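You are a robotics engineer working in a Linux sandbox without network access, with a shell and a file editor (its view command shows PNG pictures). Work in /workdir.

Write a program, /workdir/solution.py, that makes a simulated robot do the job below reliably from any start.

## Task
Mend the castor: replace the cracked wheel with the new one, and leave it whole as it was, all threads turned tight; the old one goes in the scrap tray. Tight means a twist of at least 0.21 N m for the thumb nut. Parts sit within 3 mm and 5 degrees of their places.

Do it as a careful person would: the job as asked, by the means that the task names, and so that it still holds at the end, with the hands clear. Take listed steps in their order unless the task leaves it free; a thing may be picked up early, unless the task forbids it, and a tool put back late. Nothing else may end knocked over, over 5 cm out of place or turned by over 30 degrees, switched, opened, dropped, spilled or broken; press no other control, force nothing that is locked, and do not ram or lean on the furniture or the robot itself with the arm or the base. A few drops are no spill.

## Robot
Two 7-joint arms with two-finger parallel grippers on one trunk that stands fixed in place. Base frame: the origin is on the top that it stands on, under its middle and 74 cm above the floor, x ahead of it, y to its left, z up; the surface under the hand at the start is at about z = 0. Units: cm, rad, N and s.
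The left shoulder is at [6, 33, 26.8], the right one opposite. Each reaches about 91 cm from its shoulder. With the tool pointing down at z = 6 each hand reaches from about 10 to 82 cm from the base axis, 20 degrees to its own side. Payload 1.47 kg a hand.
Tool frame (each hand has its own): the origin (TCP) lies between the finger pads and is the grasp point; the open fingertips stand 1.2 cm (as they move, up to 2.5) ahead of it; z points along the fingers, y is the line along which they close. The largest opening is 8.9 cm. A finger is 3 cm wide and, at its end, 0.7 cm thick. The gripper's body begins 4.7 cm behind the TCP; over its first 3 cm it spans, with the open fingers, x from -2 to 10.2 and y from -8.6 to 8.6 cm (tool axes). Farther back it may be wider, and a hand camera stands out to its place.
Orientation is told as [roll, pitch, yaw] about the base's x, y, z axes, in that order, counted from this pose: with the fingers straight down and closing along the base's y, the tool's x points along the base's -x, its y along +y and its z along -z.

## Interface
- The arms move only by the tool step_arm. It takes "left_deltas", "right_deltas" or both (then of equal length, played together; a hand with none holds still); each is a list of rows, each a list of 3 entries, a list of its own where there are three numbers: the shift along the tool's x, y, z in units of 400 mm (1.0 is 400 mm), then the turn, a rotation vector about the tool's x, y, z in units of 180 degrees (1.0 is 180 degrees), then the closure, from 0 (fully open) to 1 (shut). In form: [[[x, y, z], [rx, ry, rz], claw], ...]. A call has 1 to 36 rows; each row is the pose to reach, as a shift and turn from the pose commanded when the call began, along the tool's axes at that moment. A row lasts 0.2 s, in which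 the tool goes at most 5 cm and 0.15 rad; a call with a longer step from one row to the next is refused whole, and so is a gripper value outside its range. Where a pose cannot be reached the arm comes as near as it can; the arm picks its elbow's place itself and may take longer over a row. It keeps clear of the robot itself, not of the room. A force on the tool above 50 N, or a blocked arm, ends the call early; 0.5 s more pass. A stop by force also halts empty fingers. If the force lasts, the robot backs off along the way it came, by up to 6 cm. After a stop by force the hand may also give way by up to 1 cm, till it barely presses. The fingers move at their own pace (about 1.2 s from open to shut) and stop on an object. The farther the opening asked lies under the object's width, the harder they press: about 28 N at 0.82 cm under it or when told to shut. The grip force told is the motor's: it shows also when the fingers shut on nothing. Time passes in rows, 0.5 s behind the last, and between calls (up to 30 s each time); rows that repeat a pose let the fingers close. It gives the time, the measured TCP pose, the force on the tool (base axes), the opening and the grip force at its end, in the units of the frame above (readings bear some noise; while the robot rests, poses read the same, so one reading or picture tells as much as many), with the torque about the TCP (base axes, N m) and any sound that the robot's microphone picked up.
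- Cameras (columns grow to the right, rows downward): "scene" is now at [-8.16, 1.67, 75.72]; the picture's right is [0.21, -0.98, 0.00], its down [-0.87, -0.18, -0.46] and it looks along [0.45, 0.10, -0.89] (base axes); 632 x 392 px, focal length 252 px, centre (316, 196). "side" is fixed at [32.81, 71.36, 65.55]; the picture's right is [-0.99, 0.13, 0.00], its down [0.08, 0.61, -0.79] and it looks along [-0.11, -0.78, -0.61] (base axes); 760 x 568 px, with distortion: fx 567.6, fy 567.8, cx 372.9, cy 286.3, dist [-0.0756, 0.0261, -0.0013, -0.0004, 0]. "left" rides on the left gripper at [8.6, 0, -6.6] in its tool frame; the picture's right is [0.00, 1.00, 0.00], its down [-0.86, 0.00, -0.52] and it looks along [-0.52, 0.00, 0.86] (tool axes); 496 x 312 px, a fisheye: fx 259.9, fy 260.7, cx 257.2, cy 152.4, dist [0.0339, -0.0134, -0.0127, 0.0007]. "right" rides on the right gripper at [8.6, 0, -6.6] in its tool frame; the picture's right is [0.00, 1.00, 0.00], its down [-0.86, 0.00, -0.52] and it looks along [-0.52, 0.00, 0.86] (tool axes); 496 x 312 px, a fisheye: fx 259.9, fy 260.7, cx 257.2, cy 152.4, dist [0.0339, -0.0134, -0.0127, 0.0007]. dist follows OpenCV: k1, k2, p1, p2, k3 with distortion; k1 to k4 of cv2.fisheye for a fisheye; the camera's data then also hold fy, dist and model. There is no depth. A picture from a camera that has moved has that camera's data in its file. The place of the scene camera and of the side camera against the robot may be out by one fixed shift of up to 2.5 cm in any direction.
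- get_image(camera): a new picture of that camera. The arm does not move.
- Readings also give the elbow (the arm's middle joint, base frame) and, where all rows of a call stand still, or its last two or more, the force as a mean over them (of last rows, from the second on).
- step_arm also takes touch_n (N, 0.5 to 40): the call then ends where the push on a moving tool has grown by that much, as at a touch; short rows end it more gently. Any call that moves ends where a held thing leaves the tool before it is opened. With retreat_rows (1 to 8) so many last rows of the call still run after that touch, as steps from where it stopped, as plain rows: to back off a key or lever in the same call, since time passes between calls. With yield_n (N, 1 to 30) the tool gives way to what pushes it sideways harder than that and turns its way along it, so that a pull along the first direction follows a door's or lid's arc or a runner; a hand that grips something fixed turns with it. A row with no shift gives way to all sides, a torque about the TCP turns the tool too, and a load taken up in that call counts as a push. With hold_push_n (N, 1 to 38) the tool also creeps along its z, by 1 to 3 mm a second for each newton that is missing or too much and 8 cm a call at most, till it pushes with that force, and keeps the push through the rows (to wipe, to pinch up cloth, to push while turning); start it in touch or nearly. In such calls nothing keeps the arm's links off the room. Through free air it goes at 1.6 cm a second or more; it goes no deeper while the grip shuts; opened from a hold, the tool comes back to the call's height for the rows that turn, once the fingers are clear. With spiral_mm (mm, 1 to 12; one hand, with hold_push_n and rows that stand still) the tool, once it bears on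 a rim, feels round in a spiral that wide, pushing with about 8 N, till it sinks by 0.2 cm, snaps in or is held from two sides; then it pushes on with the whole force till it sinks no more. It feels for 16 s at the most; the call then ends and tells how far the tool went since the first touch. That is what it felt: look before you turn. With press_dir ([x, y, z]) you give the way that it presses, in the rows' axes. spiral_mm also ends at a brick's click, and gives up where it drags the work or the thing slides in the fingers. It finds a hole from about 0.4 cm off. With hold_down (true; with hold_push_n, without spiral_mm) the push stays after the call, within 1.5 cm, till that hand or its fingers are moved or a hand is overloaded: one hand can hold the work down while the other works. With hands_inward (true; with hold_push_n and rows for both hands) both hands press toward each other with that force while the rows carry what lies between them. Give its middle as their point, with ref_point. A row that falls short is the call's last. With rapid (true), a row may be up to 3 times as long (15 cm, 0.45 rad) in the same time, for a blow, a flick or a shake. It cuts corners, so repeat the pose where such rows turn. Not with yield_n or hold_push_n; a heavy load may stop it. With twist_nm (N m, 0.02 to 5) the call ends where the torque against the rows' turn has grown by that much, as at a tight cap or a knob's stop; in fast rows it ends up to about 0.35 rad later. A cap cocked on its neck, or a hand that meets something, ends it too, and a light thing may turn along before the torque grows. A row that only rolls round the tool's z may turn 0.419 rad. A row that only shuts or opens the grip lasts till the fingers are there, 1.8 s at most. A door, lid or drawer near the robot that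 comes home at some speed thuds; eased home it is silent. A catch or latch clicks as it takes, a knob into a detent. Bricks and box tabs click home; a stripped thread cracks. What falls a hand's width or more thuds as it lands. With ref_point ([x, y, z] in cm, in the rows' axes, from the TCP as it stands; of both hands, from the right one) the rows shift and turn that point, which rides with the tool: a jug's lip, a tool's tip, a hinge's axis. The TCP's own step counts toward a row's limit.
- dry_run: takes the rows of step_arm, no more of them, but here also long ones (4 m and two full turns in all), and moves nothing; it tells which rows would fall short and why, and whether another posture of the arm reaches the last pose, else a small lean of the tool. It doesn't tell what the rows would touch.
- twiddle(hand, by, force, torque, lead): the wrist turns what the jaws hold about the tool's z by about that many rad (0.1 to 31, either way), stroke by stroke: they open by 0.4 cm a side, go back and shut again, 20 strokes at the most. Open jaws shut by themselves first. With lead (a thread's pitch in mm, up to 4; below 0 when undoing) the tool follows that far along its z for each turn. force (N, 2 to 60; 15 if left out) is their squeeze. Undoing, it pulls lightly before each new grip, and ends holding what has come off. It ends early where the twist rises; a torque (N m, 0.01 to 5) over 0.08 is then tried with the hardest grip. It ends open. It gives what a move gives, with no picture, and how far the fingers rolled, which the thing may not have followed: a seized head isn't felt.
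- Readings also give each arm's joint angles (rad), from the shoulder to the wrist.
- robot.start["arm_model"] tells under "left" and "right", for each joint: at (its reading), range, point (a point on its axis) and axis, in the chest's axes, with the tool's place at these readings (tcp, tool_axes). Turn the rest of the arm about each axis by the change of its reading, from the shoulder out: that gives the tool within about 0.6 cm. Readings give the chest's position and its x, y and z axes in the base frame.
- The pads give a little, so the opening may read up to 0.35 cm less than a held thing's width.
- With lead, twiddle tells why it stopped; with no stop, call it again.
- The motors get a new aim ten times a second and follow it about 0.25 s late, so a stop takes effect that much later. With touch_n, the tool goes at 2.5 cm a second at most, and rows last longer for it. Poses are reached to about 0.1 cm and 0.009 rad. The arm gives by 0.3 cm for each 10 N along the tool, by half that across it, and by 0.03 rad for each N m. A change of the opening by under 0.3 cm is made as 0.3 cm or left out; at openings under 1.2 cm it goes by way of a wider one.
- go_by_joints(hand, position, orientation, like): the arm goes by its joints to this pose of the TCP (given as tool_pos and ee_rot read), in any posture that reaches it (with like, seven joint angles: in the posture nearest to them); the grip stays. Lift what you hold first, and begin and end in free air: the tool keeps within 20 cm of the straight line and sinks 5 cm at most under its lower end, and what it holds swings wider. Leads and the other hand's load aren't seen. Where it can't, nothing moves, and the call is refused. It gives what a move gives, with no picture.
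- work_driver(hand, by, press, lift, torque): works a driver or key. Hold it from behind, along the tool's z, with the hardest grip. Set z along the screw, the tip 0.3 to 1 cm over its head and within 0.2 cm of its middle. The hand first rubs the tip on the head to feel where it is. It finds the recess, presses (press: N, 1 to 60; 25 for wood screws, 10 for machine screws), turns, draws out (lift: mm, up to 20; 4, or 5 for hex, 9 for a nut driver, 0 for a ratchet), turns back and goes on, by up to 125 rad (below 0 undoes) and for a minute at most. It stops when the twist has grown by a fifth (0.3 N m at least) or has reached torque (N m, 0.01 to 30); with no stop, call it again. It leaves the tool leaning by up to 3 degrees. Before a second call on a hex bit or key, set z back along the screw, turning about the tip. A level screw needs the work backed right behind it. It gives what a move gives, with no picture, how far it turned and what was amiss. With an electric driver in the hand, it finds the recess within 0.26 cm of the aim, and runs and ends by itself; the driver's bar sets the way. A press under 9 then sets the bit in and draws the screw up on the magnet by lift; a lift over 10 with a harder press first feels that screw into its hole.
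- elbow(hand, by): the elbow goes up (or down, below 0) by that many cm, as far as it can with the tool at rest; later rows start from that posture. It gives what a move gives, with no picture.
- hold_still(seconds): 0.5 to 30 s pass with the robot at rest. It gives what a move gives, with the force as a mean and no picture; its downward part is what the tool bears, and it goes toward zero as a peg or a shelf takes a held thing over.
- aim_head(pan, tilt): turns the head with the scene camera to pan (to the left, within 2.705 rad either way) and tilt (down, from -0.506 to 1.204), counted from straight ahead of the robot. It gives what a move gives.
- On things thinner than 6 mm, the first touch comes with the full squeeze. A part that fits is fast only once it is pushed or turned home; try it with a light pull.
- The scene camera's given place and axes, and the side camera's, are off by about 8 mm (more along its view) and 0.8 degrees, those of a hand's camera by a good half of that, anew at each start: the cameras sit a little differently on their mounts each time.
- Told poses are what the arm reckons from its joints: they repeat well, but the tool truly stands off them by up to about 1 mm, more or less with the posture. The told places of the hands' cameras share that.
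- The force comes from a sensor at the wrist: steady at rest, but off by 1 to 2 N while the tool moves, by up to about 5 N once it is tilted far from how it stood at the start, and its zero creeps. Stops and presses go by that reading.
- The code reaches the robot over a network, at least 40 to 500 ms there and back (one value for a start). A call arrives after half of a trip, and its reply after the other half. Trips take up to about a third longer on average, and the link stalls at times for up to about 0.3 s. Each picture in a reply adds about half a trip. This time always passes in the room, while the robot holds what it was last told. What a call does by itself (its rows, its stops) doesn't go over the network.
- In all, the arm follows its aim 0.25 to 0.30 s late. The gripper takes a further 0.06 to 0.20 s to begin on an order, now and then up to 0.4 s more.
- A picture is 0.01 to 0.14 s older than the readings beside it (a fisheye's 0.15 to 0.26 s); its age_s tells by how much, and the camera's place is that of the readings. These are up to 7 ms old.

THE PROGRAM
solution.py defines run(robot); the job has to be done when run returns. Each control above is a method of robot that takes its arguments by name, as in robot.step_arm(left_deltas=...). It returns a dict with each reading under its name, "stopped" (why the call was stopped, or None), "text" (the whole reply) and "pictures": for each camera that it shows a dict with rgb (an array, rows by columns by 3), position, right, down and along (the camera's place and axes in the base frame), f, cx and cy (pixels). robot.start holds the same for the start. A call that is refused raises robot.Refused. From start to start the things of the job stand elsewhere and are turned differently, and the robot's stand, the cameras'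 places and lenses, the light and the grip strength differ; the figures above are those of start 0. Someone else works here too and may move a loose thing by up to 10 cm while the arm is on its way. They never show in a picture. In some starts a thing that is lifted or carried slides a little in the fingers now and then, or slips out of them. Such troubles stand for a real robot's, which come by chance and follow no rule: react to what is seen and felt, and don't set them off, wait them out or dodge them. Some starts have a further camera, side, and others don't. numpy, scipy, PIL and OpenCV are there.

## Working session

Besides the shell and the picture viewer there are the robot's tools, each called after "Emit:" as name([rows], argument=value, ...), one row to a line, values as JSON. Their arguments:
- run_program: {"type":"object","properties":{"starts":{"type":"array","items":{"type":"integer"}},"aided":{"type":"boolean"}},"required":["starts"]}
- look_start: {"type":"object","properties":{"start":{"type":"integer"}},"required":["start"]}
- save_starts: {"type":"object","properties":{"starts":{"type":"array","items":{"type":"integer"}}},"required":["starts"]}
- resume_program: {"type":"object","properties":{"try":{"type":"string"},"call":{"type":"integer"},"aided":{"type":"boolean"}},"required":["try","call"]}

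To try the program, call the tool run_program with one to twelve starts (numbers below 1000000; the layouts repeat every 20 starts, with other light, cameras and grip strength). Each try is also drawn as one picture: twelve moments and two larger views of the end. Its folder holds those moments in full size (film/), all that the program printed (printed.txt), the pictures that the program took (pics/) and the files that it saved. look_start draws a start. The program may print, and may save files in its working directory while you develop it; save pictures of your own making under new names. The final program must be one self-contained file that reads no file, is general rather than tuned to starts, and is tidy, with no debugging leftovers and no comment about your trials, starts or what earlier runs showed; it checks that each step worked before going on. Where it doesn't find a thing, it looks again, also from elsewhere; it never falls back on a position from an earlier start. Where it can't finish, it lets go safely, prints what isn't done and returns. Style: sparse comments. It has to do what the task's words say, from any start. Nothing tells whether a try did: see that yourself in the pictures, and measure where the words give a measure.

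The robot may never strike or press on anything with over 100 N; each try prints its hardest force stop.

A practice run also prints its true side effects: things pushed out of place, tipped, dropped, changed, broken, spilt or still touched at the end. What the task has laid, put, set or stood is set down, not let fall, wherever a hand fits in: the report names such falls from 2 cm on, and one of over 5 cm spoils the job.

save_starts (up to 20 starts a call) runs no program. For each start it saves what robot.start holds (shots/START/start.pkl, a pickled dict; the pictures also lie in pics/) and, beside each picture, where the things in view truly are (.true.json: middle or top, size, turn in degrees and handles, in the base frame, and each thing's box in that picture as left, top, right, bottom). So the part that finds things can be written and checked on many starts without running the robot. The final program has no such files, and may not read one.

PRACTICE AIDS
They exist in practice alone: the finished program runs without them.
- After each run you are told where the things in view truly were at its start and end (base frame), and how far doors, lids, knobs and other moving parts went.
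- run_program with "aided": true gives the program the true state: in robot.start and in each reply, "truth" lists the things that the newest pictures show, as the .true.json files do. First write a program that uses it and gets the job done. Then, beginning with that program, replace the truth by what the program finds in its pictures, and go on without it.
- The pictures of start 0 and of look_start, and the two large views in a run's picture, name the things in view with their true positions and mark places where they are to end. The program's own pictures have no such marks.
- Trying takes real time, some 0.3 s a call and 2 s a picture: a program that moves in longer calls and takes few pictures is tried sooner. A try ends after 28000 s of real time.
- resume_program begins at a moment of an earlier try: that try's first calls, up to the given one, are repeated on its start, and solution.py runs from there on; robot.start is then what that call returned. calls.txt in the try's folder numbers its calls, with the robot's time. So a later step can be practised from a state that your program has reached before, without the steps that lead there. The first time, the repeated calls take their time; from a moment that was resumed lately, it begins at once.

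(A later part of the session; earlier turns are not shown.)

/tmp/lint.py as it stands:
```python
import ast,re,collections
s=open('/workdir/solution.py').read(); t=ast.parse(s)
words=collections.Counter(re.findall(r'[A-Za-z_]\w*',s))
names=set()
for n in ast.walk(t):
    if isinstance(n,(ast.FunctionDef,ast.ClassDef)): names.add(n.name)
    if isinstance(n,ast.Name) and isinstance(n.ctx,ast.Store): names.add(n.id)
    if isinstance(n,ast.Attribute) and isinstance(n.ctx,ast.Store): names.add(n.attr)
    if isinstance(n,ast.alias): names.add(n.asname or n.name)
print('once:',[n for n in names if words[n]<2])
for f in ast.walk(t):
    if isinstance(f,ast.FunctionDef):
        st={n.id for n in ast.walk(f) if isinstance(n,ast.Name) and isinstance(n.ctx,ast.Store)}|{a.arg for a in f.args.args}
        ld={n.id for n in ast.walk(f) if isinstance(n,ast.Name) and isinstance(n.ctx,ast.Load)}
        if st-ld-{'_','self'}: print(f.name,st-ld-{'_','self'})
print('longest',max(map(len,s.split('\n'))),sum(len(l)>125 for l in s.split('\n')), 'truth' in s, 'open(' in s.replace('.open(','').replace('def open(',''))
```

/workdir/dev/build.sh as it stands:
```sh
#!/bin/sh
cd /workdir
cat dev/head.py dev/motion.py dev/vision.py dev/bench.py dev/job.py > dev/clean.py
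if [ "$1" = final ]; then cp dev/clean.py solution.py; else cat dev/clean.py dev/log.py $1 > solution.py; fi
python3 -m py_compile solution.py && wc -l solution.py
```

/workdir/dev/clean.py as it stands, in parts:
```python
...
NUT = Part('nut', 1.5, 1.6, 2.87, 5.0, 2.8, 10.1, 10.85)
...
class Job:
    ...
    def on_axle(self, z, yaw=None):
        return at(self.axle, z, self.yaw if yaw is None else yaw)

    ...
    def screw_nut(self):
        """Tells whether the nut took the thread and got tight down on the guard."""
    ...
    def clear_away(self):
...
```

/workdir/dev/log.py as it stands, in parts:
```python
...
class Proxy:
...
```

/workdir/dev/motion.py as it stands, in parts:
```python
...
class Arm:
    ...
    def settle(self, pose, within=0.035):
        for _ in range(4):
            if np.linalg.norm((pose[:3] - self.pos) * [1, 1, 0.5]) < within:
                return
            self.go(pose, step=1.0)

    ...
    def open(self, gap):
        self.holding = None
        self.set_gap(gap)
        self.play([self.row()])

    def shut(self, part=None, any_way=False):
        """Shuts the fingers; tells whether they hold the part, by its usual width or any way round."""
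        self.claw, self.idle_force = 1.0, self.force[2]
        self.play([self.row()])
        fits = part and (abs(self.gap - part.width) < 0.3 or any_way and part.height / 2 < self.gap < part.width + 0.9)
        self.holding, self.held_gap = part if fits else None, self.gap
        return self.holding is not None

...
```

```bash
cd /workdir; cat dev/ex21.py; cat dev/log.py; cat dev/ev.sh; cat /tmp/story.sh; sed -n 205,225p runs/044_start122/calls.txt | cut -c1-220
```

```text
def run(robot):
    """Goes on from a state where only the cap is missing."""
    robot = Proxy(robot)
    job = Job(robot)
    axle, tray = np.array([32.9, -4.9]), np.array([32.9, 25.1])
    views = job.survey(SURVEY); job.eye = Eye(views); job.calibrate(axle)
    job.bench = Bench(job.eye, views, job.axle, tray, tray, 0.0)
    job.bench.fitted, job.bench.places = {WHEEL, GUARD, NUT}, {OLD_WHEEL: tray}
    job.yaw = job.axle_yaw()
    job.astray[CAP] = np.array([25.0, -22.3])
    try:
        job.fit(CAP, job.press_cap); print('done')
    except Trouble as t: print('stopped', t)
    job.clear_away()


import pickle, traceback
np.set_printoptions(precision=2, suppress=True, linewidth=200)
SHOTS, DEPTH, CALLS = [], [0], [0]
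def NOTE(*a):
    with open('log.txt', 'a') as f: f.write(' '.join(str(x) for x in a) + '\n')
class Proxy:
    def __init__(self, robot): self._r = robot; self.start = robot.start; self.Refused = robot.Refused; self.T = {}; self.last = robot.start
    def __getattr__(self, name):
        fn = getattr(self._r, name)
        def call(**kw):
            CALLS[0] += 1
            try: r = fn(**kw)
            except self.Refused as e: NOTE(f'  [{CALLS[0]}] REFUSED', name, e); raise
            tr = r.get('truth') or []
            ch = ''
            for t in tr:
                if 'centre' in t:
                    key = (t['centre'], t.get('tilt'))
                    if self.T.get(t['name']) != key: ch += f" T:{t['name']}{t['centre']}t{t.get('tilt')}y{t.get('yaw')}"
                    self.T[t['name']] = key
            if name == 'get_image':
                l = self.last
                SHOTS.append(dict(call=CALLS[0], pic={k: v for k, v in r['pictures']['left'].items() if k != 'rgb'}, truth=tr, pos=l['left_tool_pos'], rot=l['left_ee_rot'], gap=l['left_finger_gap']))
                pickle.dump(SHOTS, open('shots.pkl', 'wb')); NOTE(f'  [{CALLS[0]}] pic {len(SHOTS) - 1}', ch)
            elif name == 'dry_run': NOTE(f'  [{CALLS[0]}] dry', r['text'][:140].replace('\n', ' '))
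            else:
                self.last = r
                extra = [l[:150] for l in r['text'].split('\n') if not l.startswith(('left_', 'right_', 'clock', 'chest', 'head pan', 'right joints allow', 'left joints allow', 'taken', 'truth'))]
                rows = kw.get('left_deltas') or []; opts = {k: v for k, v in kw.items() if not k.endswith('deltas')}
                NOTE(f"  [{CALLS[0]}] t={r['clock']:.0f} n={len(rows)} p={r['left_tool_pos']} r={r['left_ee_rot']} F={r['left_contact_force']} Mz={r['left_moment'][2]} gap={r['left_finger_gap']} j7={r['left_joint angles'][6]} j3={r['left_joint angles'][2]} j5={r['left_joint angles'][4]} ez={r['left_elbow'][2]} {opts or ''} {' | '.join(extra)}{ch}")
            return r
        return call
def brief(v):
    if isinstance(v, Part): return v.name
    if isinstance(v, View): return 'view'
    if isinstance(v, (list, tuple)): return '(' + ','.join(brief(x) for x in v) + ')'
    if isinstance(v, float): return f'{v:.2f}'
    return getattr(v, '__name__', None) or str(v)
def trace(cls, names):
    for n in names:
        def wrap_(fn, n=n):
            def g(self, *a, **k):
                if cls is Job: NOTE('#' * (DEPTH[0] + 1), n, *[brief(x) for x in a])
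                DEPTH[0] += 1
                try: v = fn(self, *a, **k)
                except Exception as e:
                    NOTE('!' * DEPTH[0], n, repr(e)); raise
                finally: DEPTH[0] -= 1
                if v is not None and n != 'survey': NOTE('=' * (DEPTH[0] + 1), n, *([brief(x) for x in a[1:2]] if cls is Eye else []), '->', brief(v))
                return v
            return g
        setattr(cls, n, wrap_(getattr(cls, n)))
trace(Job, [n for n, f in vars(Job).items() if callable(f) and n not in ('__init__', 'travel', 'way_to', 'on_axle', 'reaches', 'choose', 'passable', 'best_way')])
trace(Eye, ['find_tray', 'calibrate'])
trace(Bench, ['free_spot'])
_run = run
def run(robot):
    try: _run(Proxy(robot))
    except Exception: NOTE(traceback.format_exc()); raise
#!/bin/sh
for d in /workdir/runs/$1_start*; do echo "== $(basename $d): $(tail -1 $d/printed.txt | cut -c1-50) spirals $(grep -c spiral_mm $d/log.txt) resets $(grep -c go_by_joints $d/calls.txt)"; grep "left the tool\|^!\|REFUSED\|out of reach, appr\|thud\|crack\b\|Error\|leant" $d/log.txt | grep -v "^!!.*left the fingers" | sed -e 's/ r=\[[^]]*\]//' -e 's/; the commanded pose[^T]*/ /' -e 's/ Mz=[^ ]*//' -e 's/ j7=.* ez=[^ ]*//' -e 's/ F=\[[^]]*\]//' -e 's/stopped in row [0-9]* (left hand)//' | uniq | cut -c1-${2:-200}; done
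#!/bin/sh
grep -n -o "^! injected.*\|heard: thud.*\|left the tool.*\|^#* level.*\|^#* turn_part.*\|^=* confirm.*\|^=* grab.*\|^=* inspect.*\|^!!!!* .*Trouble.*\|^!!!!* .*Astray('the.*\|passed its limit.*\|^=* find_tray -> (.*" /workdir/runs/$1/log.txt | sed -e 's/; the commanded pose[^T]*/ /' -e 's/[=#]\+ //' | cut -c1-${2:-120}
205 428.9 s step_arm
206 432.1 s step_arm
207 433.0 s step_arm
208 434.6 s step_arm
209 435.2 s dry_run
210 439.6 s step_arm
211 440.5 s step_arm
212 441.6 s step_arm
213 442.6 s step_arm
214 443.5 s step_arm
215 444.5 s step_arm
216 447.8 s step_arm
217 457.6 s step_arm
218 457.9 s dry_run
219 458.4 s dry_run
220 459.5 s step_arm
221 460.7 s step_arm
222 462.2 s step_arm
223 463.4 s step_arm
224 465.3 s step_arm
```

```bash
cd /workdir; cat dev/head.py dev/motion.py
```

```text
"""Mends the castor with the left arm and its hand camera. Lengths are in cm."""
from contextlib import suppress
from dataclasses import dataclass, replace

import cv2
import numpy as np
from scipy.ndimage import binary_opening, distance_transform_edt, label, map_coordinates, maximum_filter1d
from scipy.optimize import least_squares
from scipy.spatial import ConvexHull
from scipy.spatial.transform import Rotation


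@dataclass(frozen=True)
class Part:
    name: str
    radius: float
    height: float
    width: float         # between the fingers
    opening: float       # of the fingers on their way to it
    grip: float          # TCP height over its underside
    seat: float          # height of its underside on the axle
    lands: float         # the same where it comes to rest when slid on
    offset: float = 0.0  # of the TCP from its axis


CAP = Part('cap', 0.9, 1.8, 1.8, 4.4, 2.8, 11.9, 12.05)
NUT = Part('nut', 1.5, 1.6, 2.87, 5.0, 2.8, 10.1, 10.85)
GUARD = Part('guard', 2.5, 1.0, 4.98, 7.1, 2.47, 9.1, 9.1)
OLD_WHEEL = Part('cracked wheel', 5.0, 3.6, 3.33, 5.6, 4.85, 5.4, 5.4)
WHEEL = replace(OLD_WHEEL, name='new wheel')
UPTURNED = replace(OLD_WHEEL, width=8.3, opening=8.87, grip=2.9, offset=4.4)  # held across a chord of its tyre
WHEELS = {OLD_WHEEL, WHEEL}
RIM, RIM_HEIGHT, TYRE_HEIGHT = 3.92, 2.2, 2.4
STUD_TOP, PITCH, BORE = 13.0, 0.125, 0.4
TRAY, TRAY_HEIGHT, TRAY_FLOOR = np.array([(-8.0, -7.5), (8.0, 7.5)]), 4.0, 0.4
PLATE, PLATE_HEIGHT, BOLTS = np.array([(-6.0, -6.0), (16.3, 6.0)]), 0.9, np.array([10.1, 4.95])
FORK, FORK_HEIGHT = np.array([(2.0, -5.2), (15.6, 1.0)]), 7.3
TALL = 27.0
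TIGHT = 0.32

UP = np.array([0.0, 0.0, 1.0])
DOWN = np.diag([-1.0, 1.0, -1.0])
SHOULDER = np.array([6.0, 33.0])
HOME, HOME_JOINTS = np.array([34.0, 25.0, 38.0, 2.863, 0.0]), [0.28, -0.6, 0.0, 2.12, 0.0, 1.6, 0.0]
FULL_GAP = 8.87
WRIST_LIMIT = 2.85


class Trouble(Exception):
    """A step did not work."""


class Cramped(Trouble):
    """The arm fell short of a pose."""


class Astray(Trouble):
    """A part has left the fingers, or is not where it should be."""


def wrap(angle):
    return (angle + np.pi) % (2 * np.pi) - np.pi


def unit(vector):
    return vector / (np.linalg.norm(vector) + 1e-12)


def at(place, z, yaw, tilt=0.0):
    """A pose of the TCP."""
    return np.array([place[0], place[1], z, yaw, tilt], float)


def spokes(count):
    angles = np.arange(count) * 2 * np.pi / count
    return np.stack([np.cos(angles), np.sin(angles)], -1)


def lifted(xy, z):
    return np.concatenate([xy, np.full(xy.shape[:-1] + (1,), float(z))], -1)


def attitude(yaw, tilt=0.0):
    """Tool axes; a positive tilt lifts the camera's side of the hand."""
    ahead = np.r_[heading(yaw), 0]
    return np.stack([np.cos(tilt) * ahead + np.sin(tilt) * UP, np.cross(ahead, UP),
                     np.sin(tilt) * ahead - np.cos(tilt) * UP], -1)


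def bearing(pos):
    return np.arctan2(pos[1] - SHOULDER[1], pos[0] - SHOULDER[0])


def heading(yaw):
    """The way from the TCP to the camera's side."""
    return -np.array([np.cos(yaw), np.sin(yaw)])


def easy_yaw(pos):
    """The yaw with the wrist in the middle of its range and the camera on the far side."""
    return wrap(bearing(pos) + np.pi)


def within_reach(pose):
    wrist = pose[:3] - 24 * attitude(*pose[3:])[:, 2]
    return np.linalg.norm(wrist[:2] - SHOULDER) < (68.5 if pose[4] == 0 else 67)


def tip_reach(gap):
    """How far the fingertips stand ahead of the TCP at this opening."""
    return float(np.interp(gap, [0, 1.8, 3.07, 4.41, 5.8, 7.08, 8.87], [2.46, 2.53, 2.49, 2.36, 2.13, 1.85, 1.23]))


def hand_points(pose, gap):
    """Points on the outside of the fingers, the hand and the wrist; all but the fingers' are set a little low."""
    tip, half = tip_reach(gap), gap / 2
    fingers = [(x, side * (half + y), z) for x in (-1.5, 0, 1.5) for side in (-1, 1)
               for y, z in ((0, tip), (0.7, tip), (1.4, -1.2))]
    body = [(x, y, -4.7) for x in (-2, 2) for y in np.linspace(-1, 1, 7) * min(5.2 + half, 8.6)]
    body += [(x, y, z) for x, z in ((-5.7, -8.3), (-5.7, -14), (5.5, -9), (9, -4.7), (10.8, -7.5)) for y in (-2, 2)]
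    rot = attitude(*pose[3:])
    inward = (rot.T @ np.r_[SHOULDER - pose[:2], 0])[:2]
    wrist = np.vstack([4.2 * spokes(6), 8 * (inward / np.linalg.norm(inward) + spokes(10))])
    body = np.vstack([body, lifted(wrist, -19), lifted(wrist, -29)])
    return pose[:3] + np.vstack([fingers @ rot.T, body @ rot.T - 0.5 * UP])


def slant(axis, yaw):
    """How far an axis leans about the fingers' closing line, and how far along it."""
    local = axis @ attitude(yaw)
    return np.arctan2(-local[0], -local[2]), abs(local[1])


def grip_pose(part, place, floor, yaw, tilt=0.0, lean=0.0):
    """The pose that has a part between the fingertips."""
    skew, middle = tilt - lean, np.r_[place, floor + part.height / 2]
    above = part.grip - part.height / 2 + tip_reach(part.width) * (np.cos(skew) - 1) + 1.5 * abs(np.sin(skew))
    return np.r_[middle + attitude(yaw, lean) @ [part.offset - 0.95 * skew, 0, -above], yaw, tilt]


def dangling(part):
    """The room that a part may need under the fingers when it is held any way round."""
    return replace(part, grip=part.grip + part.offset + part.radius - part.height / 2)


def backed(pose, by):
    """The pose this far back along the fingers."""
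    return pose - np.r_[by * attitude(*pose[3:])[:, 2], 0, 0]


def raised(pose, by):
    return pose + [0, 0, by, 0, 0]


def forward(model, joints, chest):
    """TCP place and tool axes of an arm at these joint angles."""
    turn, shift = np.eye(3), np.zeros(3)
    for point, axis, zero, angle in zip(model['point'], model['axis'], model['at'], joints):
        step = Rotation.from_rotvec(np.array(axis) / np.linalg.norm(axis) * (angle - zero)).as_matrix()
        shift = shift + turn @ (point - step @ point)
        turn = turn @ step
    return turn @ model['tcp'] + shift + chest, turn @ np.array(model['tool_axes']).T


class Arm:
    """The left arm, moved in base coordinates."""

    def __init__(self, robot):
        self.robot, self.last = robot, robot.start
        self.claw, self.holding, self.held_gap, self.idle_force = 0.0, None, 0.0, 0.0

    pos = property(lambda self: np.array(self.last['left_tool_pos'], float))
    rot = property(lambda self: Rotation.from_euler('xyz', self.last['left_ee_rot']).as_matrix() @ DOWN)
    yaw = property(lambda self: float(np.arctan2(-self.rot[0, 1], self.rot[1, 1])))
    tilt = property(lambda self: float(np.arctan2(self.rot[2, 0], -self.rot[2, 2])))
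    pose = property(lambda self: np.r_[self.pos, self.yaw, self.tilt])
    gap = property(lambda self: self.last['left_finger_gap'])
    span = property(lambda self: max(self.gap, (1 - self.claw) * FULL_GAP))
    force = property(lambda self: np.array(self.last['left_contact_force'], float))
    twist = property(lambda self: self.last['left_moment'][2])
    wrist = property(lambda self: self.last['left_joint angles'][6])
    askew = property(lambda self: abs(self.tilt) < 0.1 and abs(self.last['left_joint angles'][4]) > 1.1)
    stopped = property(lambda self: bool(self.last['stopped']))

    def heard(self, sound):
        return any(line.startswith('heard') and sound in line for line in self.last['text'].split('\n'))

    def row(self, shift=(0, 0, 0), turn=(0, 0, 0)):
        return [[float(v) / 40 for v in shift], [float(v) / np.pi for v in turn], float(self.claw)]

    def play(self, rows, **options):
        self.last = self.robot.step_arm(left_deltas=rows, **options)
        if self.holding and (self.gap < 0.6 * self.held_gap or 'left the tool' in (self.last['stopped'] or '')):
            part, self.holding = self.holding, None
            raise Astray(f'the {part.name} left the fingers')

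    def unwound(self, pose):
        """The same pose, with the yaw that the wrist gets to without passing its stop."""
        turn, swing = wrap(pose[3] - self.yaw), wrap(bearing(pose) - bearing(self.pos))
        if abs(turn) + abs(swing) > 0.3:
            turn = wrap(self.wrist + turn - swing) - self.wrist + swing
        return at(pose, pose[2], self.yaw + turn, pose[4])

    def steps(self, way, step):
        """Evenly timed poses from here along a way."""
        way = np.vstack([self.pose, way])
        legs = np.diff(way, axis=0)
        time = np.maximum(np.linalg.norm(legs[:, :3], axis=1) / step, np.linalg.norm(legs[:, 3:], axis=1) / 0.135)
        time = np.r_[0, np.cumsum(time + 1e-6)]
        ticks = np.linspace(0, time[-1], int(np.ceil(time[-1])) + 1)[1:]
        return np.stack([np.interp(ticks, time, column) for column in way.T], -1)

    def rows(self, poses):
        """Rows for poses in turn; their rotation vectors grow on past half a turn."""
        back, rows, turn = self.rot.T, [], np.zeros(3)
        for pose in poses:
            short = Rotation.from_matrix(back @ attitude(*pose[3:])).as_rotvec()
            turn = min(short, short - 2 * np.pi * unit(short), key=lambda vector: np.linalg.norm(vector - turn))
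            rows.append(self.row(back @ (pose[:3] - self.pos), turn))
        return rows

    def follow(self, way, step=3.0, rest=0, touch=None):
        """Moves through poses; returns True if it ended at a touch."""
        poses = self.steps(way, step)
        while len(poses):
            count = min(33, int(np.sum(np.abs(poses[:, 3:] - poses[0, 3:]).sum(1) < 2.85)))
            rows, goal, poses = self.rows(poses[:count]), poses[count - 1], poses[count:]
            self.play(rows + rows[-1:] * (0 if len(poses) else rest), **({'touch_n': touch} if touch else {}))
            if self.stopped:
                if touch and 'as was asked' in self.last['stopped']:
                    return True
                if self.holding:
                    raise Astray(f'the {self.holding.name} has caught on something')
                raise Trouble(self.last['stopped'])
            if 'out of reach' in self.last['text'] and np.linalg.norm(goal[:3] - self.pos) > 0.4:
                raise Cramped('a pose is out of reach')
        return False

    def go(self, pose, **options):
        return self.follow([self.unwound(pose)], **options)

    def height(self, z, **options):
        """Moves straight up or down."""
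        return self.go(at(self.pos, z, self.yaw, self.tilt), **options)

    def settle(self, pose, within=0.035):
        for _ in range(4):
            if np.linalg.norm((pose[:3] - self.pos) * [1, 1, 0.5]) < within:
                return
            self.go(pose, step=1.0)

    def straighten(self):
        """Goes home by the joints, which brings elbow and wrist back into the upright plane through the shoulder."""
        orientation = Rotation.from_matrix(attitude(*HOME[3:]) @ DOWN).as_euler('xyz').tolist()
        with suppress(self.robot.Refused):
            self.last = self.robot.go_by_joints(hand='left', position=HOME[:3].tolist(), orientation=orientation, like=HOME_JOINTS)
        if self.stopped:
            raise Trouble(self.last['stopped'])

    def roll_rows(self, angle, advance=0.0, step=0.41):
        count = int(max(1, np.ceil(abs(angle) / step)))
        return [self.row((0, 0, advance * k / count), (0, 0, angle * k / count)) for k in range(1, count + 1)]

    def nudge(self, shift=(0, 0, 0), turn=0.0):
        """A small step in base axes from the commanded pose, with the force read at rest."""
        self.play([self.row(self.rot.T @ shift, (0, 0, turn))] * 3)

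    def set_gap(self, gap):
        self.claw = float(np.clip(1 - gap / FULL_GAP, 0, 1))

    def open(self, gap):
        self.holding = None
        self.set_gap(gap)
        self.play([self.row()])

    def shut(self, part=None, any_way=False):
        """Shuts the fingers; tells whether they hold the part, by its usual width or any way round."""
        self.claw, self.idle_force = 1.0, self.force[2]
        self.play([self.row()])
        fits = part and (abs(self.gap - part.width) < 0.3 or any_way and part.height / 2 < self.gap < part.width + 0.9)
        self.holding, self.held_gap = part if fits else None, self.gap
        return self.holding is not None

    def reaches(self, way):
        poses = self.steps(way, 4.0)
        poses = poses[np.linspace(0, len(poses) - 1, min(len(poses), 36)).astype(int)]
        return self.robot.dry_run(left_deltas=self.rows(poses))['text'].startswith('every row')

    def view(self):
        return View(self.robot.get_image(camera='left')['pictures']['left'], self.pos, self.rot, self.gap)


def park_right(robot):
    """Stands the right arm upright over its foot, out of the left arm's way and off the wall."""
    reply, joints = robot.start, [0.15, -0.25, 0.0, 0.55, 0.0, 1.3, -2.9]
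    pos, rot = forward(reply['arm_model']['right'], joints, np.array(reply['chest position']))
    orientation = Rotation.from_matrix(rot @ DOWN).as_euler('xyz').tolist()
    for stage in ((35, -20, 48), (32, -26, 54), (36, -14, 56)):
        axes = Rotation.from_euler('xyz', reply['right_ee_rot']).as_matrix() @ DOWN
        shift = np.subtract(stage, reply['right_tool_pos'])
        way = np.vstack([np.linspace(0, shift * UP, 7)[1:], np.linspace(shift * UP, shift, 11)[1:]])
        reply = robot.step_arm(right_deltas=[[(axes.T @ step / 40).tolist(), [0.0, 0.0, 0.0], 0.0] for step in way])
        if reply['stopped']:
            break
        with suppress(robot.Refused):
            reply = robot.go_by_joints(hand='right', position=pos.tolist(), orientation=orientation, like=joints)
            if not reply['stopped']:
                return reply
            break
    raise Trouble('the right arm cannot be stood aside')
```

```bash
cd /workdir; ls runs/044_start122; grep -n "\[20[5-9]\]\|\[21[0-9]\]\|\[22[0-4]\]\|slide_on\|calibrate ->" runs/044_start122/log.txt | cut -c1-420; cat runs/044_start122/printed.txt
```

```text
calls.txt
film
film.png
log.txt
pics
printed.txt
shots.pkl
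solution.py
267:### slide_on new wheel
278:=== slide_on -> True
305:### slide_on guard
315:=== slide_on -> True
339:  [205] t=429 n=1 p=[54.94, 28.91, 2.76] r=[0.0, 0.0, -2.241] F=[0.5, 0.5, -0.2] Mz=0.0 gap=5.0 j7=1.251 j3=0.508 j5=-0.377 ez=51.1  
340:  [206] t=432 n=12 p=[55.0, 28.97, 3.22] r=[-0.005, 0.004, 2.473] F=[0.6, 0.1, -0.4] Mz=-0.01 gap=5.0 j7=-0.14 j3=0.817 j5=-0.641 ez=49.69  
342:  [207] t=433 n=1 p=[54.9, 28.96, 2.77] r=[0.005, -0.003, 2.466] F=[0.4, 0.4, -0.4] Mz=0.0 gap=5.0 j7=-0.148 j3=0.81 j5=-0.642 ez=49.42 {'touch_n': 7} 
343:  [208] t=435 n=1 p=[54.9, 28.96, 2.78] r=[0.005, -0.003, 2.466] F=[0.4, 0.5, -0.3] Mz=-0.01 gap=3.0 j7=-0.148 j3=0.812 j5=-0.642 ez=49.42  
345:### slide_on nut
346:  [209] dry every row is in reach
347:  [210] t=440 n=18 p=[27.92, -4.99, 17.16] r=[-0.004, 0.002, 1.511] F=[0.4, 0.3, -0.8] Mz=0.0 gap=3.0 j7=-0.475 j3=1.892 j5=-0.138 ez=56.09  
348:  [211] t=440 n=1 p=[27.81, -4.83, 16.92] r=[0.003, -0.003, 1.503] F=[0.2, 0.8, -1.0] Mz=0.0 gap=3.0 j7=-0.49 j3=1.885 j5=-0.129 ez=56.1  
349:  [212] t=442 n=1 p=[27.82, -4.82, 17.03] r=[-0.003, 0.002, 1.503] F=[0.3, 0.8, -1.0] Mz=0.0 gap=3.0 j7=-0.471 j3=1.899 j5=-0.155 ez=56.11  
350:  [213] t=443 n=1 p=[27.76, -4.96, 17.04] r=[0.004, -0.003, 1.503] F=[0.5, 0.4, -1.0] Mz=0.0 gap=3.0 j7=-0.49 j3=1.883 j5=-0.127 ez=56.11  
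351:  [214] t=444 n=1 p=[27.83, -4.81, 17.0] r=[-0.003, 0.0, 1.513] F=[0.3, 0.5, -0.9] Mz=0.0 gap=3.0 j7=-0.463 j3=1.897 j5=-0.154 ez=56.08  
352:  [215] t=444 n=1 p=[27.83, -4.8, 16.96] r=[-0.004, 0.0, 1.503] F=[0.4, 0.6, -0.9] Mz=0.0 gap=3.0 j7=-0.471 j3=1.895 j5=-0.155 ez=56.08  
353:  [216] t=448 n=27 p=[27.83, -4.91, 15.44] r=[0.003, -0.003, 1.503] F=[0.4, 0.8, 0.0] Mz=0.0 gap=3.0 j7=-0.56 j3=1.827 j5=-0.04 ez=56.12 {'touch_n': 3} stopped in row 13 (left hand): the force on the tool changed by as much as was asked; the commanded pose now lies on the row's line, as far along as t
354:  [217] t=458 n=4 p=[27.84, -5.07, 12.5] r=[0.023, -0.002, 1.509] F=[-7.6, 13.4, 24.9] Mz=0.0 gap=2.95 j7=-0.787 j3=1.859 j5=0.265 ez=55.31 {'hold_push_n': 8, 'spiral_mm': 5} the left tool went since the first touch: [0.01, -0.15, -2.93]
355:=== slide_on -> False
358:  [218] dry every row is in reach
359:  [219] dry every row is in reach
360:  [220] t=460 n=11 p=[27.84, -4.92, 12.91] r=[0.016, -0.002, 1.511] F=[1.2, 0.0, -0.7] Mz=0.01 gap=2.95 j7=-0.747 j3=1.829 j5=0.213 ez=55.59  stops so far: 1, the hardest at 50 N | stopped in row 2 (left hand): the force on the tool passed its limit at 50 N (the readings are from after the stop); the commanded pose is now the mea
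366:  [221] t=461 n=33 p=[27.83, -4.92, 12.89] r=[0.005, -0.002, 1.511] F=[0.8, 0.4, -0.6] Mz=-0.01 gap=2.95 j7=-0.733 j3=1.819 j5=0.199 ez=55.59 {'touch_n': 3} stops so far: 1, the hardest at 50 N | stopped in row 2 (left hand): the force on the tool changed by as much as was asked; the commanded pose now lies on the row's line, as far along as th
367:  [222] t=462 n=1 p=[27.81, -4.91, 12.88] r=[-0.002, 0.002, 1.511] F=[0.3, 0.5, -0.4] Mz=0.0 gap=5.47 j7=-0.717 j3=1.803 j5=0.18 ez=55.7  stops so far: 1, the hardest at 50 N
368:  [223] t=463 n=2 p=[27.82, -4.98, 17.91] r=[0.002, 0.0, 1.506] F=[0.4, 0.2, -0.6] Mz=0.0 gap=5.47 j7=-0.424 j3=1.845 j5=-0.208 ez=55.88  stops so far: 1, the hardest at 50 N
369:  [224] t=465 n=6 p=[27.86, -4.96, 34.0] r=[-0.004, -0.003, 1.508] F=[0.6, 0.6, -0.5] Mz=0.0 gap=5.47 j7=-0.339 j3=2.087 j5=-0.29 ez=55.4  stops so far: 1, the hardest at 50 N
Stopped: stopped in row 2 (left hand): the force on the tool passed its limit at 50 N (the readings are from after the stop); the commanded pose is now the measured one. Not done: tighten the nut; press on the cap.
```

```bash
cd /workdir; cat dev/bench.py; sed -n 296,312p dev/job.py
```

```text
class Bench:
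    """A plan of the table: the castor, the tray and the loose parts; all else that isn't bare counts as tall."""

    def __init__(self, eye, views, axle, wheel, tray, tray_turn):
        self.axle, self.tray, self.tray_turn = axle, tray, tray_turn
        self.fitted, self.places = {OLD_WHEEL, GUARD, NUT, CAP}, {WHEEL: wheel}
        near = grid(axle, 20, 0.5)
        plate = eye.plan(views, blue, near, PLATE_HEIGHT)[0]
        self.turn = max(np.radians(np.arange(0, 360, 2)), key=lambda turn: plate[outside(near - axle, turn, PLATE) < 0].sum())
        cells = self.cells = grid((35, 0), 70, 0.5)
        free = (eye.plan(views, bare, cells, 0)[0] > 0.6) & (eye.plan(views, seam, cells, 0)[0] < 0.5)
        free |= ((outside(cells - axle, self.turn, PLATE) < 2.5) | (np.linalg.norm(cells - wheel, axis=-1) < 7.5)
                 | (outside(cells - tray, tray_turn, TRAY) < 3.5))
        regions = label(free)[0]
        taken = binary_opening(regions != regions[tuple(np.round((axle - cells[0, 0]) / 0.5).astype(int))], np.ones((4, 4)))
        blobs = label(taken)[0]
        taken &= np.bincount(blobs.ravel())[blobs] > 120
        self.room = 0.5 * (distance_transform_edt(~taken) - distance_transform_edt(taken)) + 0.5
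        self.walls = ConvexHull(np.vstack([cells[~taken], [(-20, -60), (-20, 60)]])).equations

    def solids(self, points, but=None):
        """For each thing, how far outside its outline the points are, and the heights that it spans."""
        offsets, in_tray = points - self.axle, outside(points - self.tray, self.tray_turn, TRAY)
        radius = np.linalg.norm(offsets, axis=-1)
        yield np.full(radius.shape, -9.0), -99, 0.0
        yield map_coordinates(self.room, np.moveaxis(points - self.cells[0, 0], -1, 0) / 0.5, order=1, mode='nearest'), 0, TALL
        yield in_tray, 0, TRAY_FLOOR
        yield np.abs(in_tray) - 0.2, 0, TRAY_HEIGHT
        yield outside(offsets, self.turn, PLATE), 0, PLATE_HEIGHT
        yield outside(offsets, self.turn, FORK), 0, FORK_HEIGHT
        yield radius - 2.6, 0, WHEEL.seat
        yield radius - 0.4, 0, STUD_TOP
        stands = [(part, radius, part.seat) for part in self.fitted]
        stands += [(part, np.linalg.norm(points - place, axis=-1), 0.0) for part, place in self.places.items()]
        for part, distance, floor in stands:
            if part is not but:
                yield distance - part.radius, floor, floor + min(part.height, TYRE_HEIGHT)
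                yield distance - part.width / 2, floor, floor + part.height

    def surface(self, places, margin=0.0, but=None):
        """The height of the highest thing within a margin of each place."""
        return np.max([np.where(distance < margin, top, 0) for distance, _, top in self.solids(places, but)], 0)

    def hand_room(self, poses, gap, but=None, bold=False):
        """How far sideways the hand stays from anything at its height; bold, it counts on tall things leaning away."""
        points, rooms = np.vstack([hand_points(pose, gap) for pose in poses]), []
        for distance, low, top in self.solids(points[:, :2], but):
            if bold and top == TALL:
                distance = np.maximum(distance, np.minimum(distance + 0.6 * points[:, 2], 0.1 * distance))
            rooms.append(np.where((low - 0.3 < points[:, 2]) & (points[:, 2] < top), distance, 99).min())
        return min(rooms)

    def off_walls(self, poses):
        """Whether the hand stays within the outline of the table that has been seen."""
        points = np.vstack([hand_points(pose, FULL_GAP)[:, :2] for pose in poses])
        return (points @ self.walls[:, :2].T + self.walls[:, 2]).max() < 1

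    def profile(self, line, gap, held):
        """The least TCP heights along a line of poses that clear everything, without dips."""
        points = np.array([hand_points(pose, gap) for pose in line])
        if held:
            underside = np.vstack([[(0, 0)], held.radius * spokes(14), held.radius * spokes(7) / 2])
            points = np.hstack([points, [pose[:3] - grip_pose(held, np.zeros(2), 0, *pose[3:])[:3] + lifted(underside, 0)
                                         for pose in line]])
        margin = 1.4 if held else 2.0
        need = line[:, 2] + (self.surface(points[..., :2], margin, held) + margin - points[..., 2]).max(1)
        need = maximum_filter1d(need, 3, mode='nearest')
        return np.minimum(np.maximum.accumulate(need), np.maximum.accumulate(need[::-1])[::-1])

    def route(self, corners, gap, held=None):
        """A way through poses, ending at the last or at the lowest clear one over it. With a part held it keeps low."""
        line = np.vstack([np.linspace(start, end, 3 + int(np.linalg.norm((end - start) * [0.8, 0.8, 0, 8, 8])))
                          for start, end in zip(corners, corners[1:])])
        need = self.profile(line, gap, held)
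        line[:, 2] = need if held else np.maximum(need, line[:, 2])
        line[0, 2] = max(line[0, 2], corners[0][2])
        return np.vstack([line, raised(corners[-1], max(line[-1, 2] - corners[-1][2], 0))])

    def exposure(self, way, held):
        """Grows with a way's length, and more where the part hangs high, over other things or toward the table's edge."""
        over, height = self.surface(way[1:, :2], held.radius, held) > 2, way[1:, 2] - held.grip
        risk = (height ** 2 / 30 + over * (3 + height)) * (1 + ramp(way[1:, 0] - self.axle[0], 0, -6))
        return np.linalg.norm(np.diff(way[:, :3], axis=0), axis=1) @ (0.5 + risk)

    def carrying_routes(self, start, goal, held):
        """The straight way and ways round one or two corners, the least exposed first."""
        line, detours, ways = (goal - start)[:2], [[]], []
        if np.linalg.norm(line) > 10:
            detours += [[corner] for end in (start, goal) for corner in end[:2] + 16 * spokes(10)]
            detours += [start[:2] + np.outer(shares, line) + side * turned(unit(line), np.pi / 2)
                        for side in (-17, -13.5, -10, 10, 13.5, 17) for shares in ((0, 0.45), (0, 0.6), (0.5, 1), (0.2, 0.8))]
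        for corners in detours:
            places = np.array([start[:2], *corners, goal[:2]])
            covered = np.r_[0, np.cumsum(np.linalg.norm(np.diff(places, axis=0), axis=1) + 1e-6)]
            poses = np.c_[places, start[2:] + np.outer(covered / covered[-1], (goal - start)[2:])]
            if all(within_reach(pose) and pose[0] > 12 and np.linalg.norm(pose[:2] - SHOULDER) > 18 for pose in poses[1:-1]):
                ways.append(self.route(poses, held.width, held))
        return sorted(ways, key=lambda way: self.exposure(way, held))

    def roomy_spots(self, part, near, count):
        """Places with room for the hand all round, the nearest first, and how crowded each still is."""
        cells = self.cells[::6, ::6].reshape(-1, 2)
        crowding = np.maximum(np.abs(np.linalg.norm(cells - SHOULDER, axis=-1) - 46) - 15, 0)
        crowding += np.maximum(20 - cells[:, 0], 0) + np.maximum(27 - np.linalg.norm(cells - SHOULDER * [1, -1], axis=-1), 0)
        for distance, _, top in self.solids(cells, part):
            crowding += (top > 0) * np.maximum((12 if top > 7 else part.radius + 6) - distance, 0)
        order = np.argsort(np.linalg.norm(cells - near, axis=-1) + 10 * crowding)[:count]
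        return zip(cells[order], crowding[order])

    def free_spot(self, part, yaw):
        """A roomy place with a short, low way to it from the axle."""
        def cost(spot):
            way = self.route([at(self.axle, 0, yaw), at(spot[0], 0, yaw)], part.width, part)
            return self.exposure(way, part) + 30 * spot[1]
        return min(self.roomy_spots(part, self.axle, 16), key=cost)[0]

    def likely(self, part, cells, floor, tried):
        """How well each cell will do for a fallen part whose underside is at this height."""
        low, high = self.surface(cells, -0.6, part), self.surface(cells, part.radius, part)
        weight = 1.0 * (low - 1.2 < floor) * (floor < np.where(high < TALL, high, low) + max(part.radius, 1.6))
        wheels = [self.axle if wheel in self.fitted else self.places.get(wheel) for wheel in WHEELS - {part}]
        wheels = [place for place in wheels if place is not None]
        for place in [*tried, *(wheels if part in WHEELS else ())]:
            weight *= np.linalg.norm(cells - place, axis=-1) > part.radius + 0.5
        if part is CAP and floor < 10:
            local = turned(cells - self.axle, self.turn)
            alike = np.linalg.norm(np.abs(local - PLATE.mean(0)) - BOLTS, axis=-1) < 1.3
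            alike |= (outside(cells - self.axle, self.turn, FORK) < 0.3) & (np.linalg.norm(local, axis=-1) > 5)
            alike |= (floor > 1.5) & (np.abs(outside(cells - self.tray, self.tray_turn, TRAY) + 0.4) < 1.6)
            for place in wheels:
                alike |= np.linalg.norm(cells - place, axis=-1) < 1.6
            weight *= 1 - 0.6 * alike
        return weight
        views = self.views_round(place, 4.0)
        place, _, score = self.sweep(views, part, place, 5, 0.1, (-0.3, 0.0, 0.3, part.radius - part.height / 2))
        place, axis, fit = self.eye.find_pose(views, part, place)
        return (place, axis) if score > 0.7 * SURE[part] and fit > 2.2 else None

    def turn_part(self, part, place, axis):
        """Takes the part at one tilt of the hand and sets it down at another, or first lines it up for that."""
        arm, inverted = self.arm, axis[2] < -0.9
        wrist = 0.0 if inverted else wrap(np.arctan2(-axis[1], -axis[0]) - easy_yaw(place))
        wrist = wrap(2 * wrist) / 2 if part is GUARD else wrist
        yaw = easy_yaw(place) + np.clip(wrist, -WRIST_LIMIT, WRIST_LIMIT)
        first, second = (FLAT_TILT, BACK_TILT) if inverted else (SLIGHT_TILT, FLAT_TILT)
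        take = grip_pose(part, place, -0.1, yaw, first)
        if abs(wrist) < 0.45 and self.bench.hand_room([take], part.opening, part) > 0.5 and self.reaches([take]):
            spot = self.tilting_place(part, place, second)
        else:
            spot, take, second = self.tilting_place(part, place, first), grip_pose(part, place, -0.1, yaw), 0.0
```

```bash
cd /workdir; grep -n "calibrate\|feel_axle\|free_spot ->" runs/044_start122/log.txt | head; grep -n "regrip_nut" -A3 runs/044_start122/log.txt | grep "p=" | head -4 | cut -c1-120; grep -c "# regrip_nut" runs/044_start122/log.txt
cat > dev/ex24.py <<'EOF'


def run(robot):
    """Goes on from the end of the nut's spiral."""
    robot = Proxy(robot)
    job = Job(robot)
    arm, part = job.arm, NUT
    job.axle, job.yaw, job.strokes = np.array([27.82, -4.9]), 1.503, 5
    arm.claw, arm.holding, arm.held_gap = 1.0, NUT, 3.0
    goal = part.lands + part.grip
    print('at', arm.pos, arm.force)
    if arm.pos[2] < goal - 0.5:
        arm.open(part.opening)
        print('opened', arm.pos, arm.force)
        arm.settle(job.on_axle(goal))
        print('settled', arm.pos, arm.force)
        print('shut', arm.shut(part), arm.gap, arm.force)
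    arm.open(part.opening)
    print('screwed', job.screw_nut())
    job.clear_away()
EOF
dev/build.sh dev/ex24.py
```

```text
18:## calibrate [28.02 -5.25]
32:=== calibrate [28.02 -5.25] -> ([27.87 -4.87],0.20)
36:## feel_axle
54:== free_spot -> [46. 20.]
88:== free_spot -> [55. 29.]
189:== free_spot -> [55. 41.]
356:=== free_spot -> [ 31. -22.]
105-  [65] t=124 n=1 p=[27.83, -4.83, 12.76] r=[-0.002, 0.003, -1.348] F=[0.3, 0.1, -0.1] Mz=0.0 gap=5.0 j7=2.848 j3=0.1
106-  [66] t=128 n=14 p=[27.81, -4.86, 12.95] r=[-0.002, 0.002, -0.758] F=[0.3, -0.1, -0.1] Mz=0.0 gap=5.0 j7=-2.841 j3=
107-  [67] t=129 n=1 p=[27.82, -4.84, 12.94] r=[-0.002, 0.002, -0.758] F=[1.2, 1.1, 0.3] Mz=0.01 gap=2.93 j7=-2.843 j3=0
114-  [71] t=139 n=1 p=[27.85, -4.84, 13.08] r=[0.0, 0.003, -1.346] F=[0.2, -0.1, -0.2] Mz=0.0 gap=5.04 j7=2.854 j3=0.30
6
1484 solution.py
```

Emit:
resume_program(try="044_start122", call=217)

```text
start 122: the program ran to its end; ended at 649 s after 79 calls; force stops 0; side effects: none; picture: runs/047_start122/film.png
truly, at the start (base frame, cm): new wheel middle [33.2, -20.5, 1.8], turned -167.0 degrees; thread guard middle [27.9, -4.9, 9.6], turned -90.0 degrees; thumb nut middle [27.9, -4.9, 10.9], turned -90.0 degrees; axle cap middle [27.9, -4.9, 12.8], turned -90.0 degrees; cracked wheel middle [27.9, -4.9, 7.2], turned -90.0 degrees; castor scrap top [27.9, 25.1, 0.4], turned -90.0 degrees; leaflet middle [56.4, -15.3, 13.3], turned -96.0 degrees; scrap tray middle [27.9, 25.1, 2.0], turned -90.0 degrees
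truly, at the end (base frame, cm): new wheel middle [27.8, -4.9, 7.2], turned -161.0 degrees; thread guard middle [27.9, -4.9, 9.6], turned -163.0 degrees; thumb nut middle [27.9, -4.9, 10.9], turned -58.0 degrees; axle cap middle [46.1, 20.0, 0.9], turned -90.0 degrees; cracked wheel middle [28.1, 24.8, 2.2], turned -107.0 degrees; castor scrap top [27.9, 25.1, 0.4], turned -90.0 degrees; leaflet middle [56.4, -15.3, 13.3], turned -96.0 degrees; scrap tray middle [27.9, 25.1, 2.0], turned -90.0 degrees
at [27.84 -5.05 12.5 ] [-7.6 13.4 24.9]
opened [27.84 -5.06 12.5 ] [ 0.5  0.4 -0.3]
settled [27.78 -4.89 13.58] [ 0.3  0.6 -0.4]
shut True 3.0 [ 0.7  0.3 -0.4]
screwed True
```

```bash
cd /workdir; dev/build.sh; python3 /tmp/lint.py 2>&1 | tail
```

```text
1464 solution.py
once: ['__getattr__']
find_pose {'score'}
longest 350 17 True True
```

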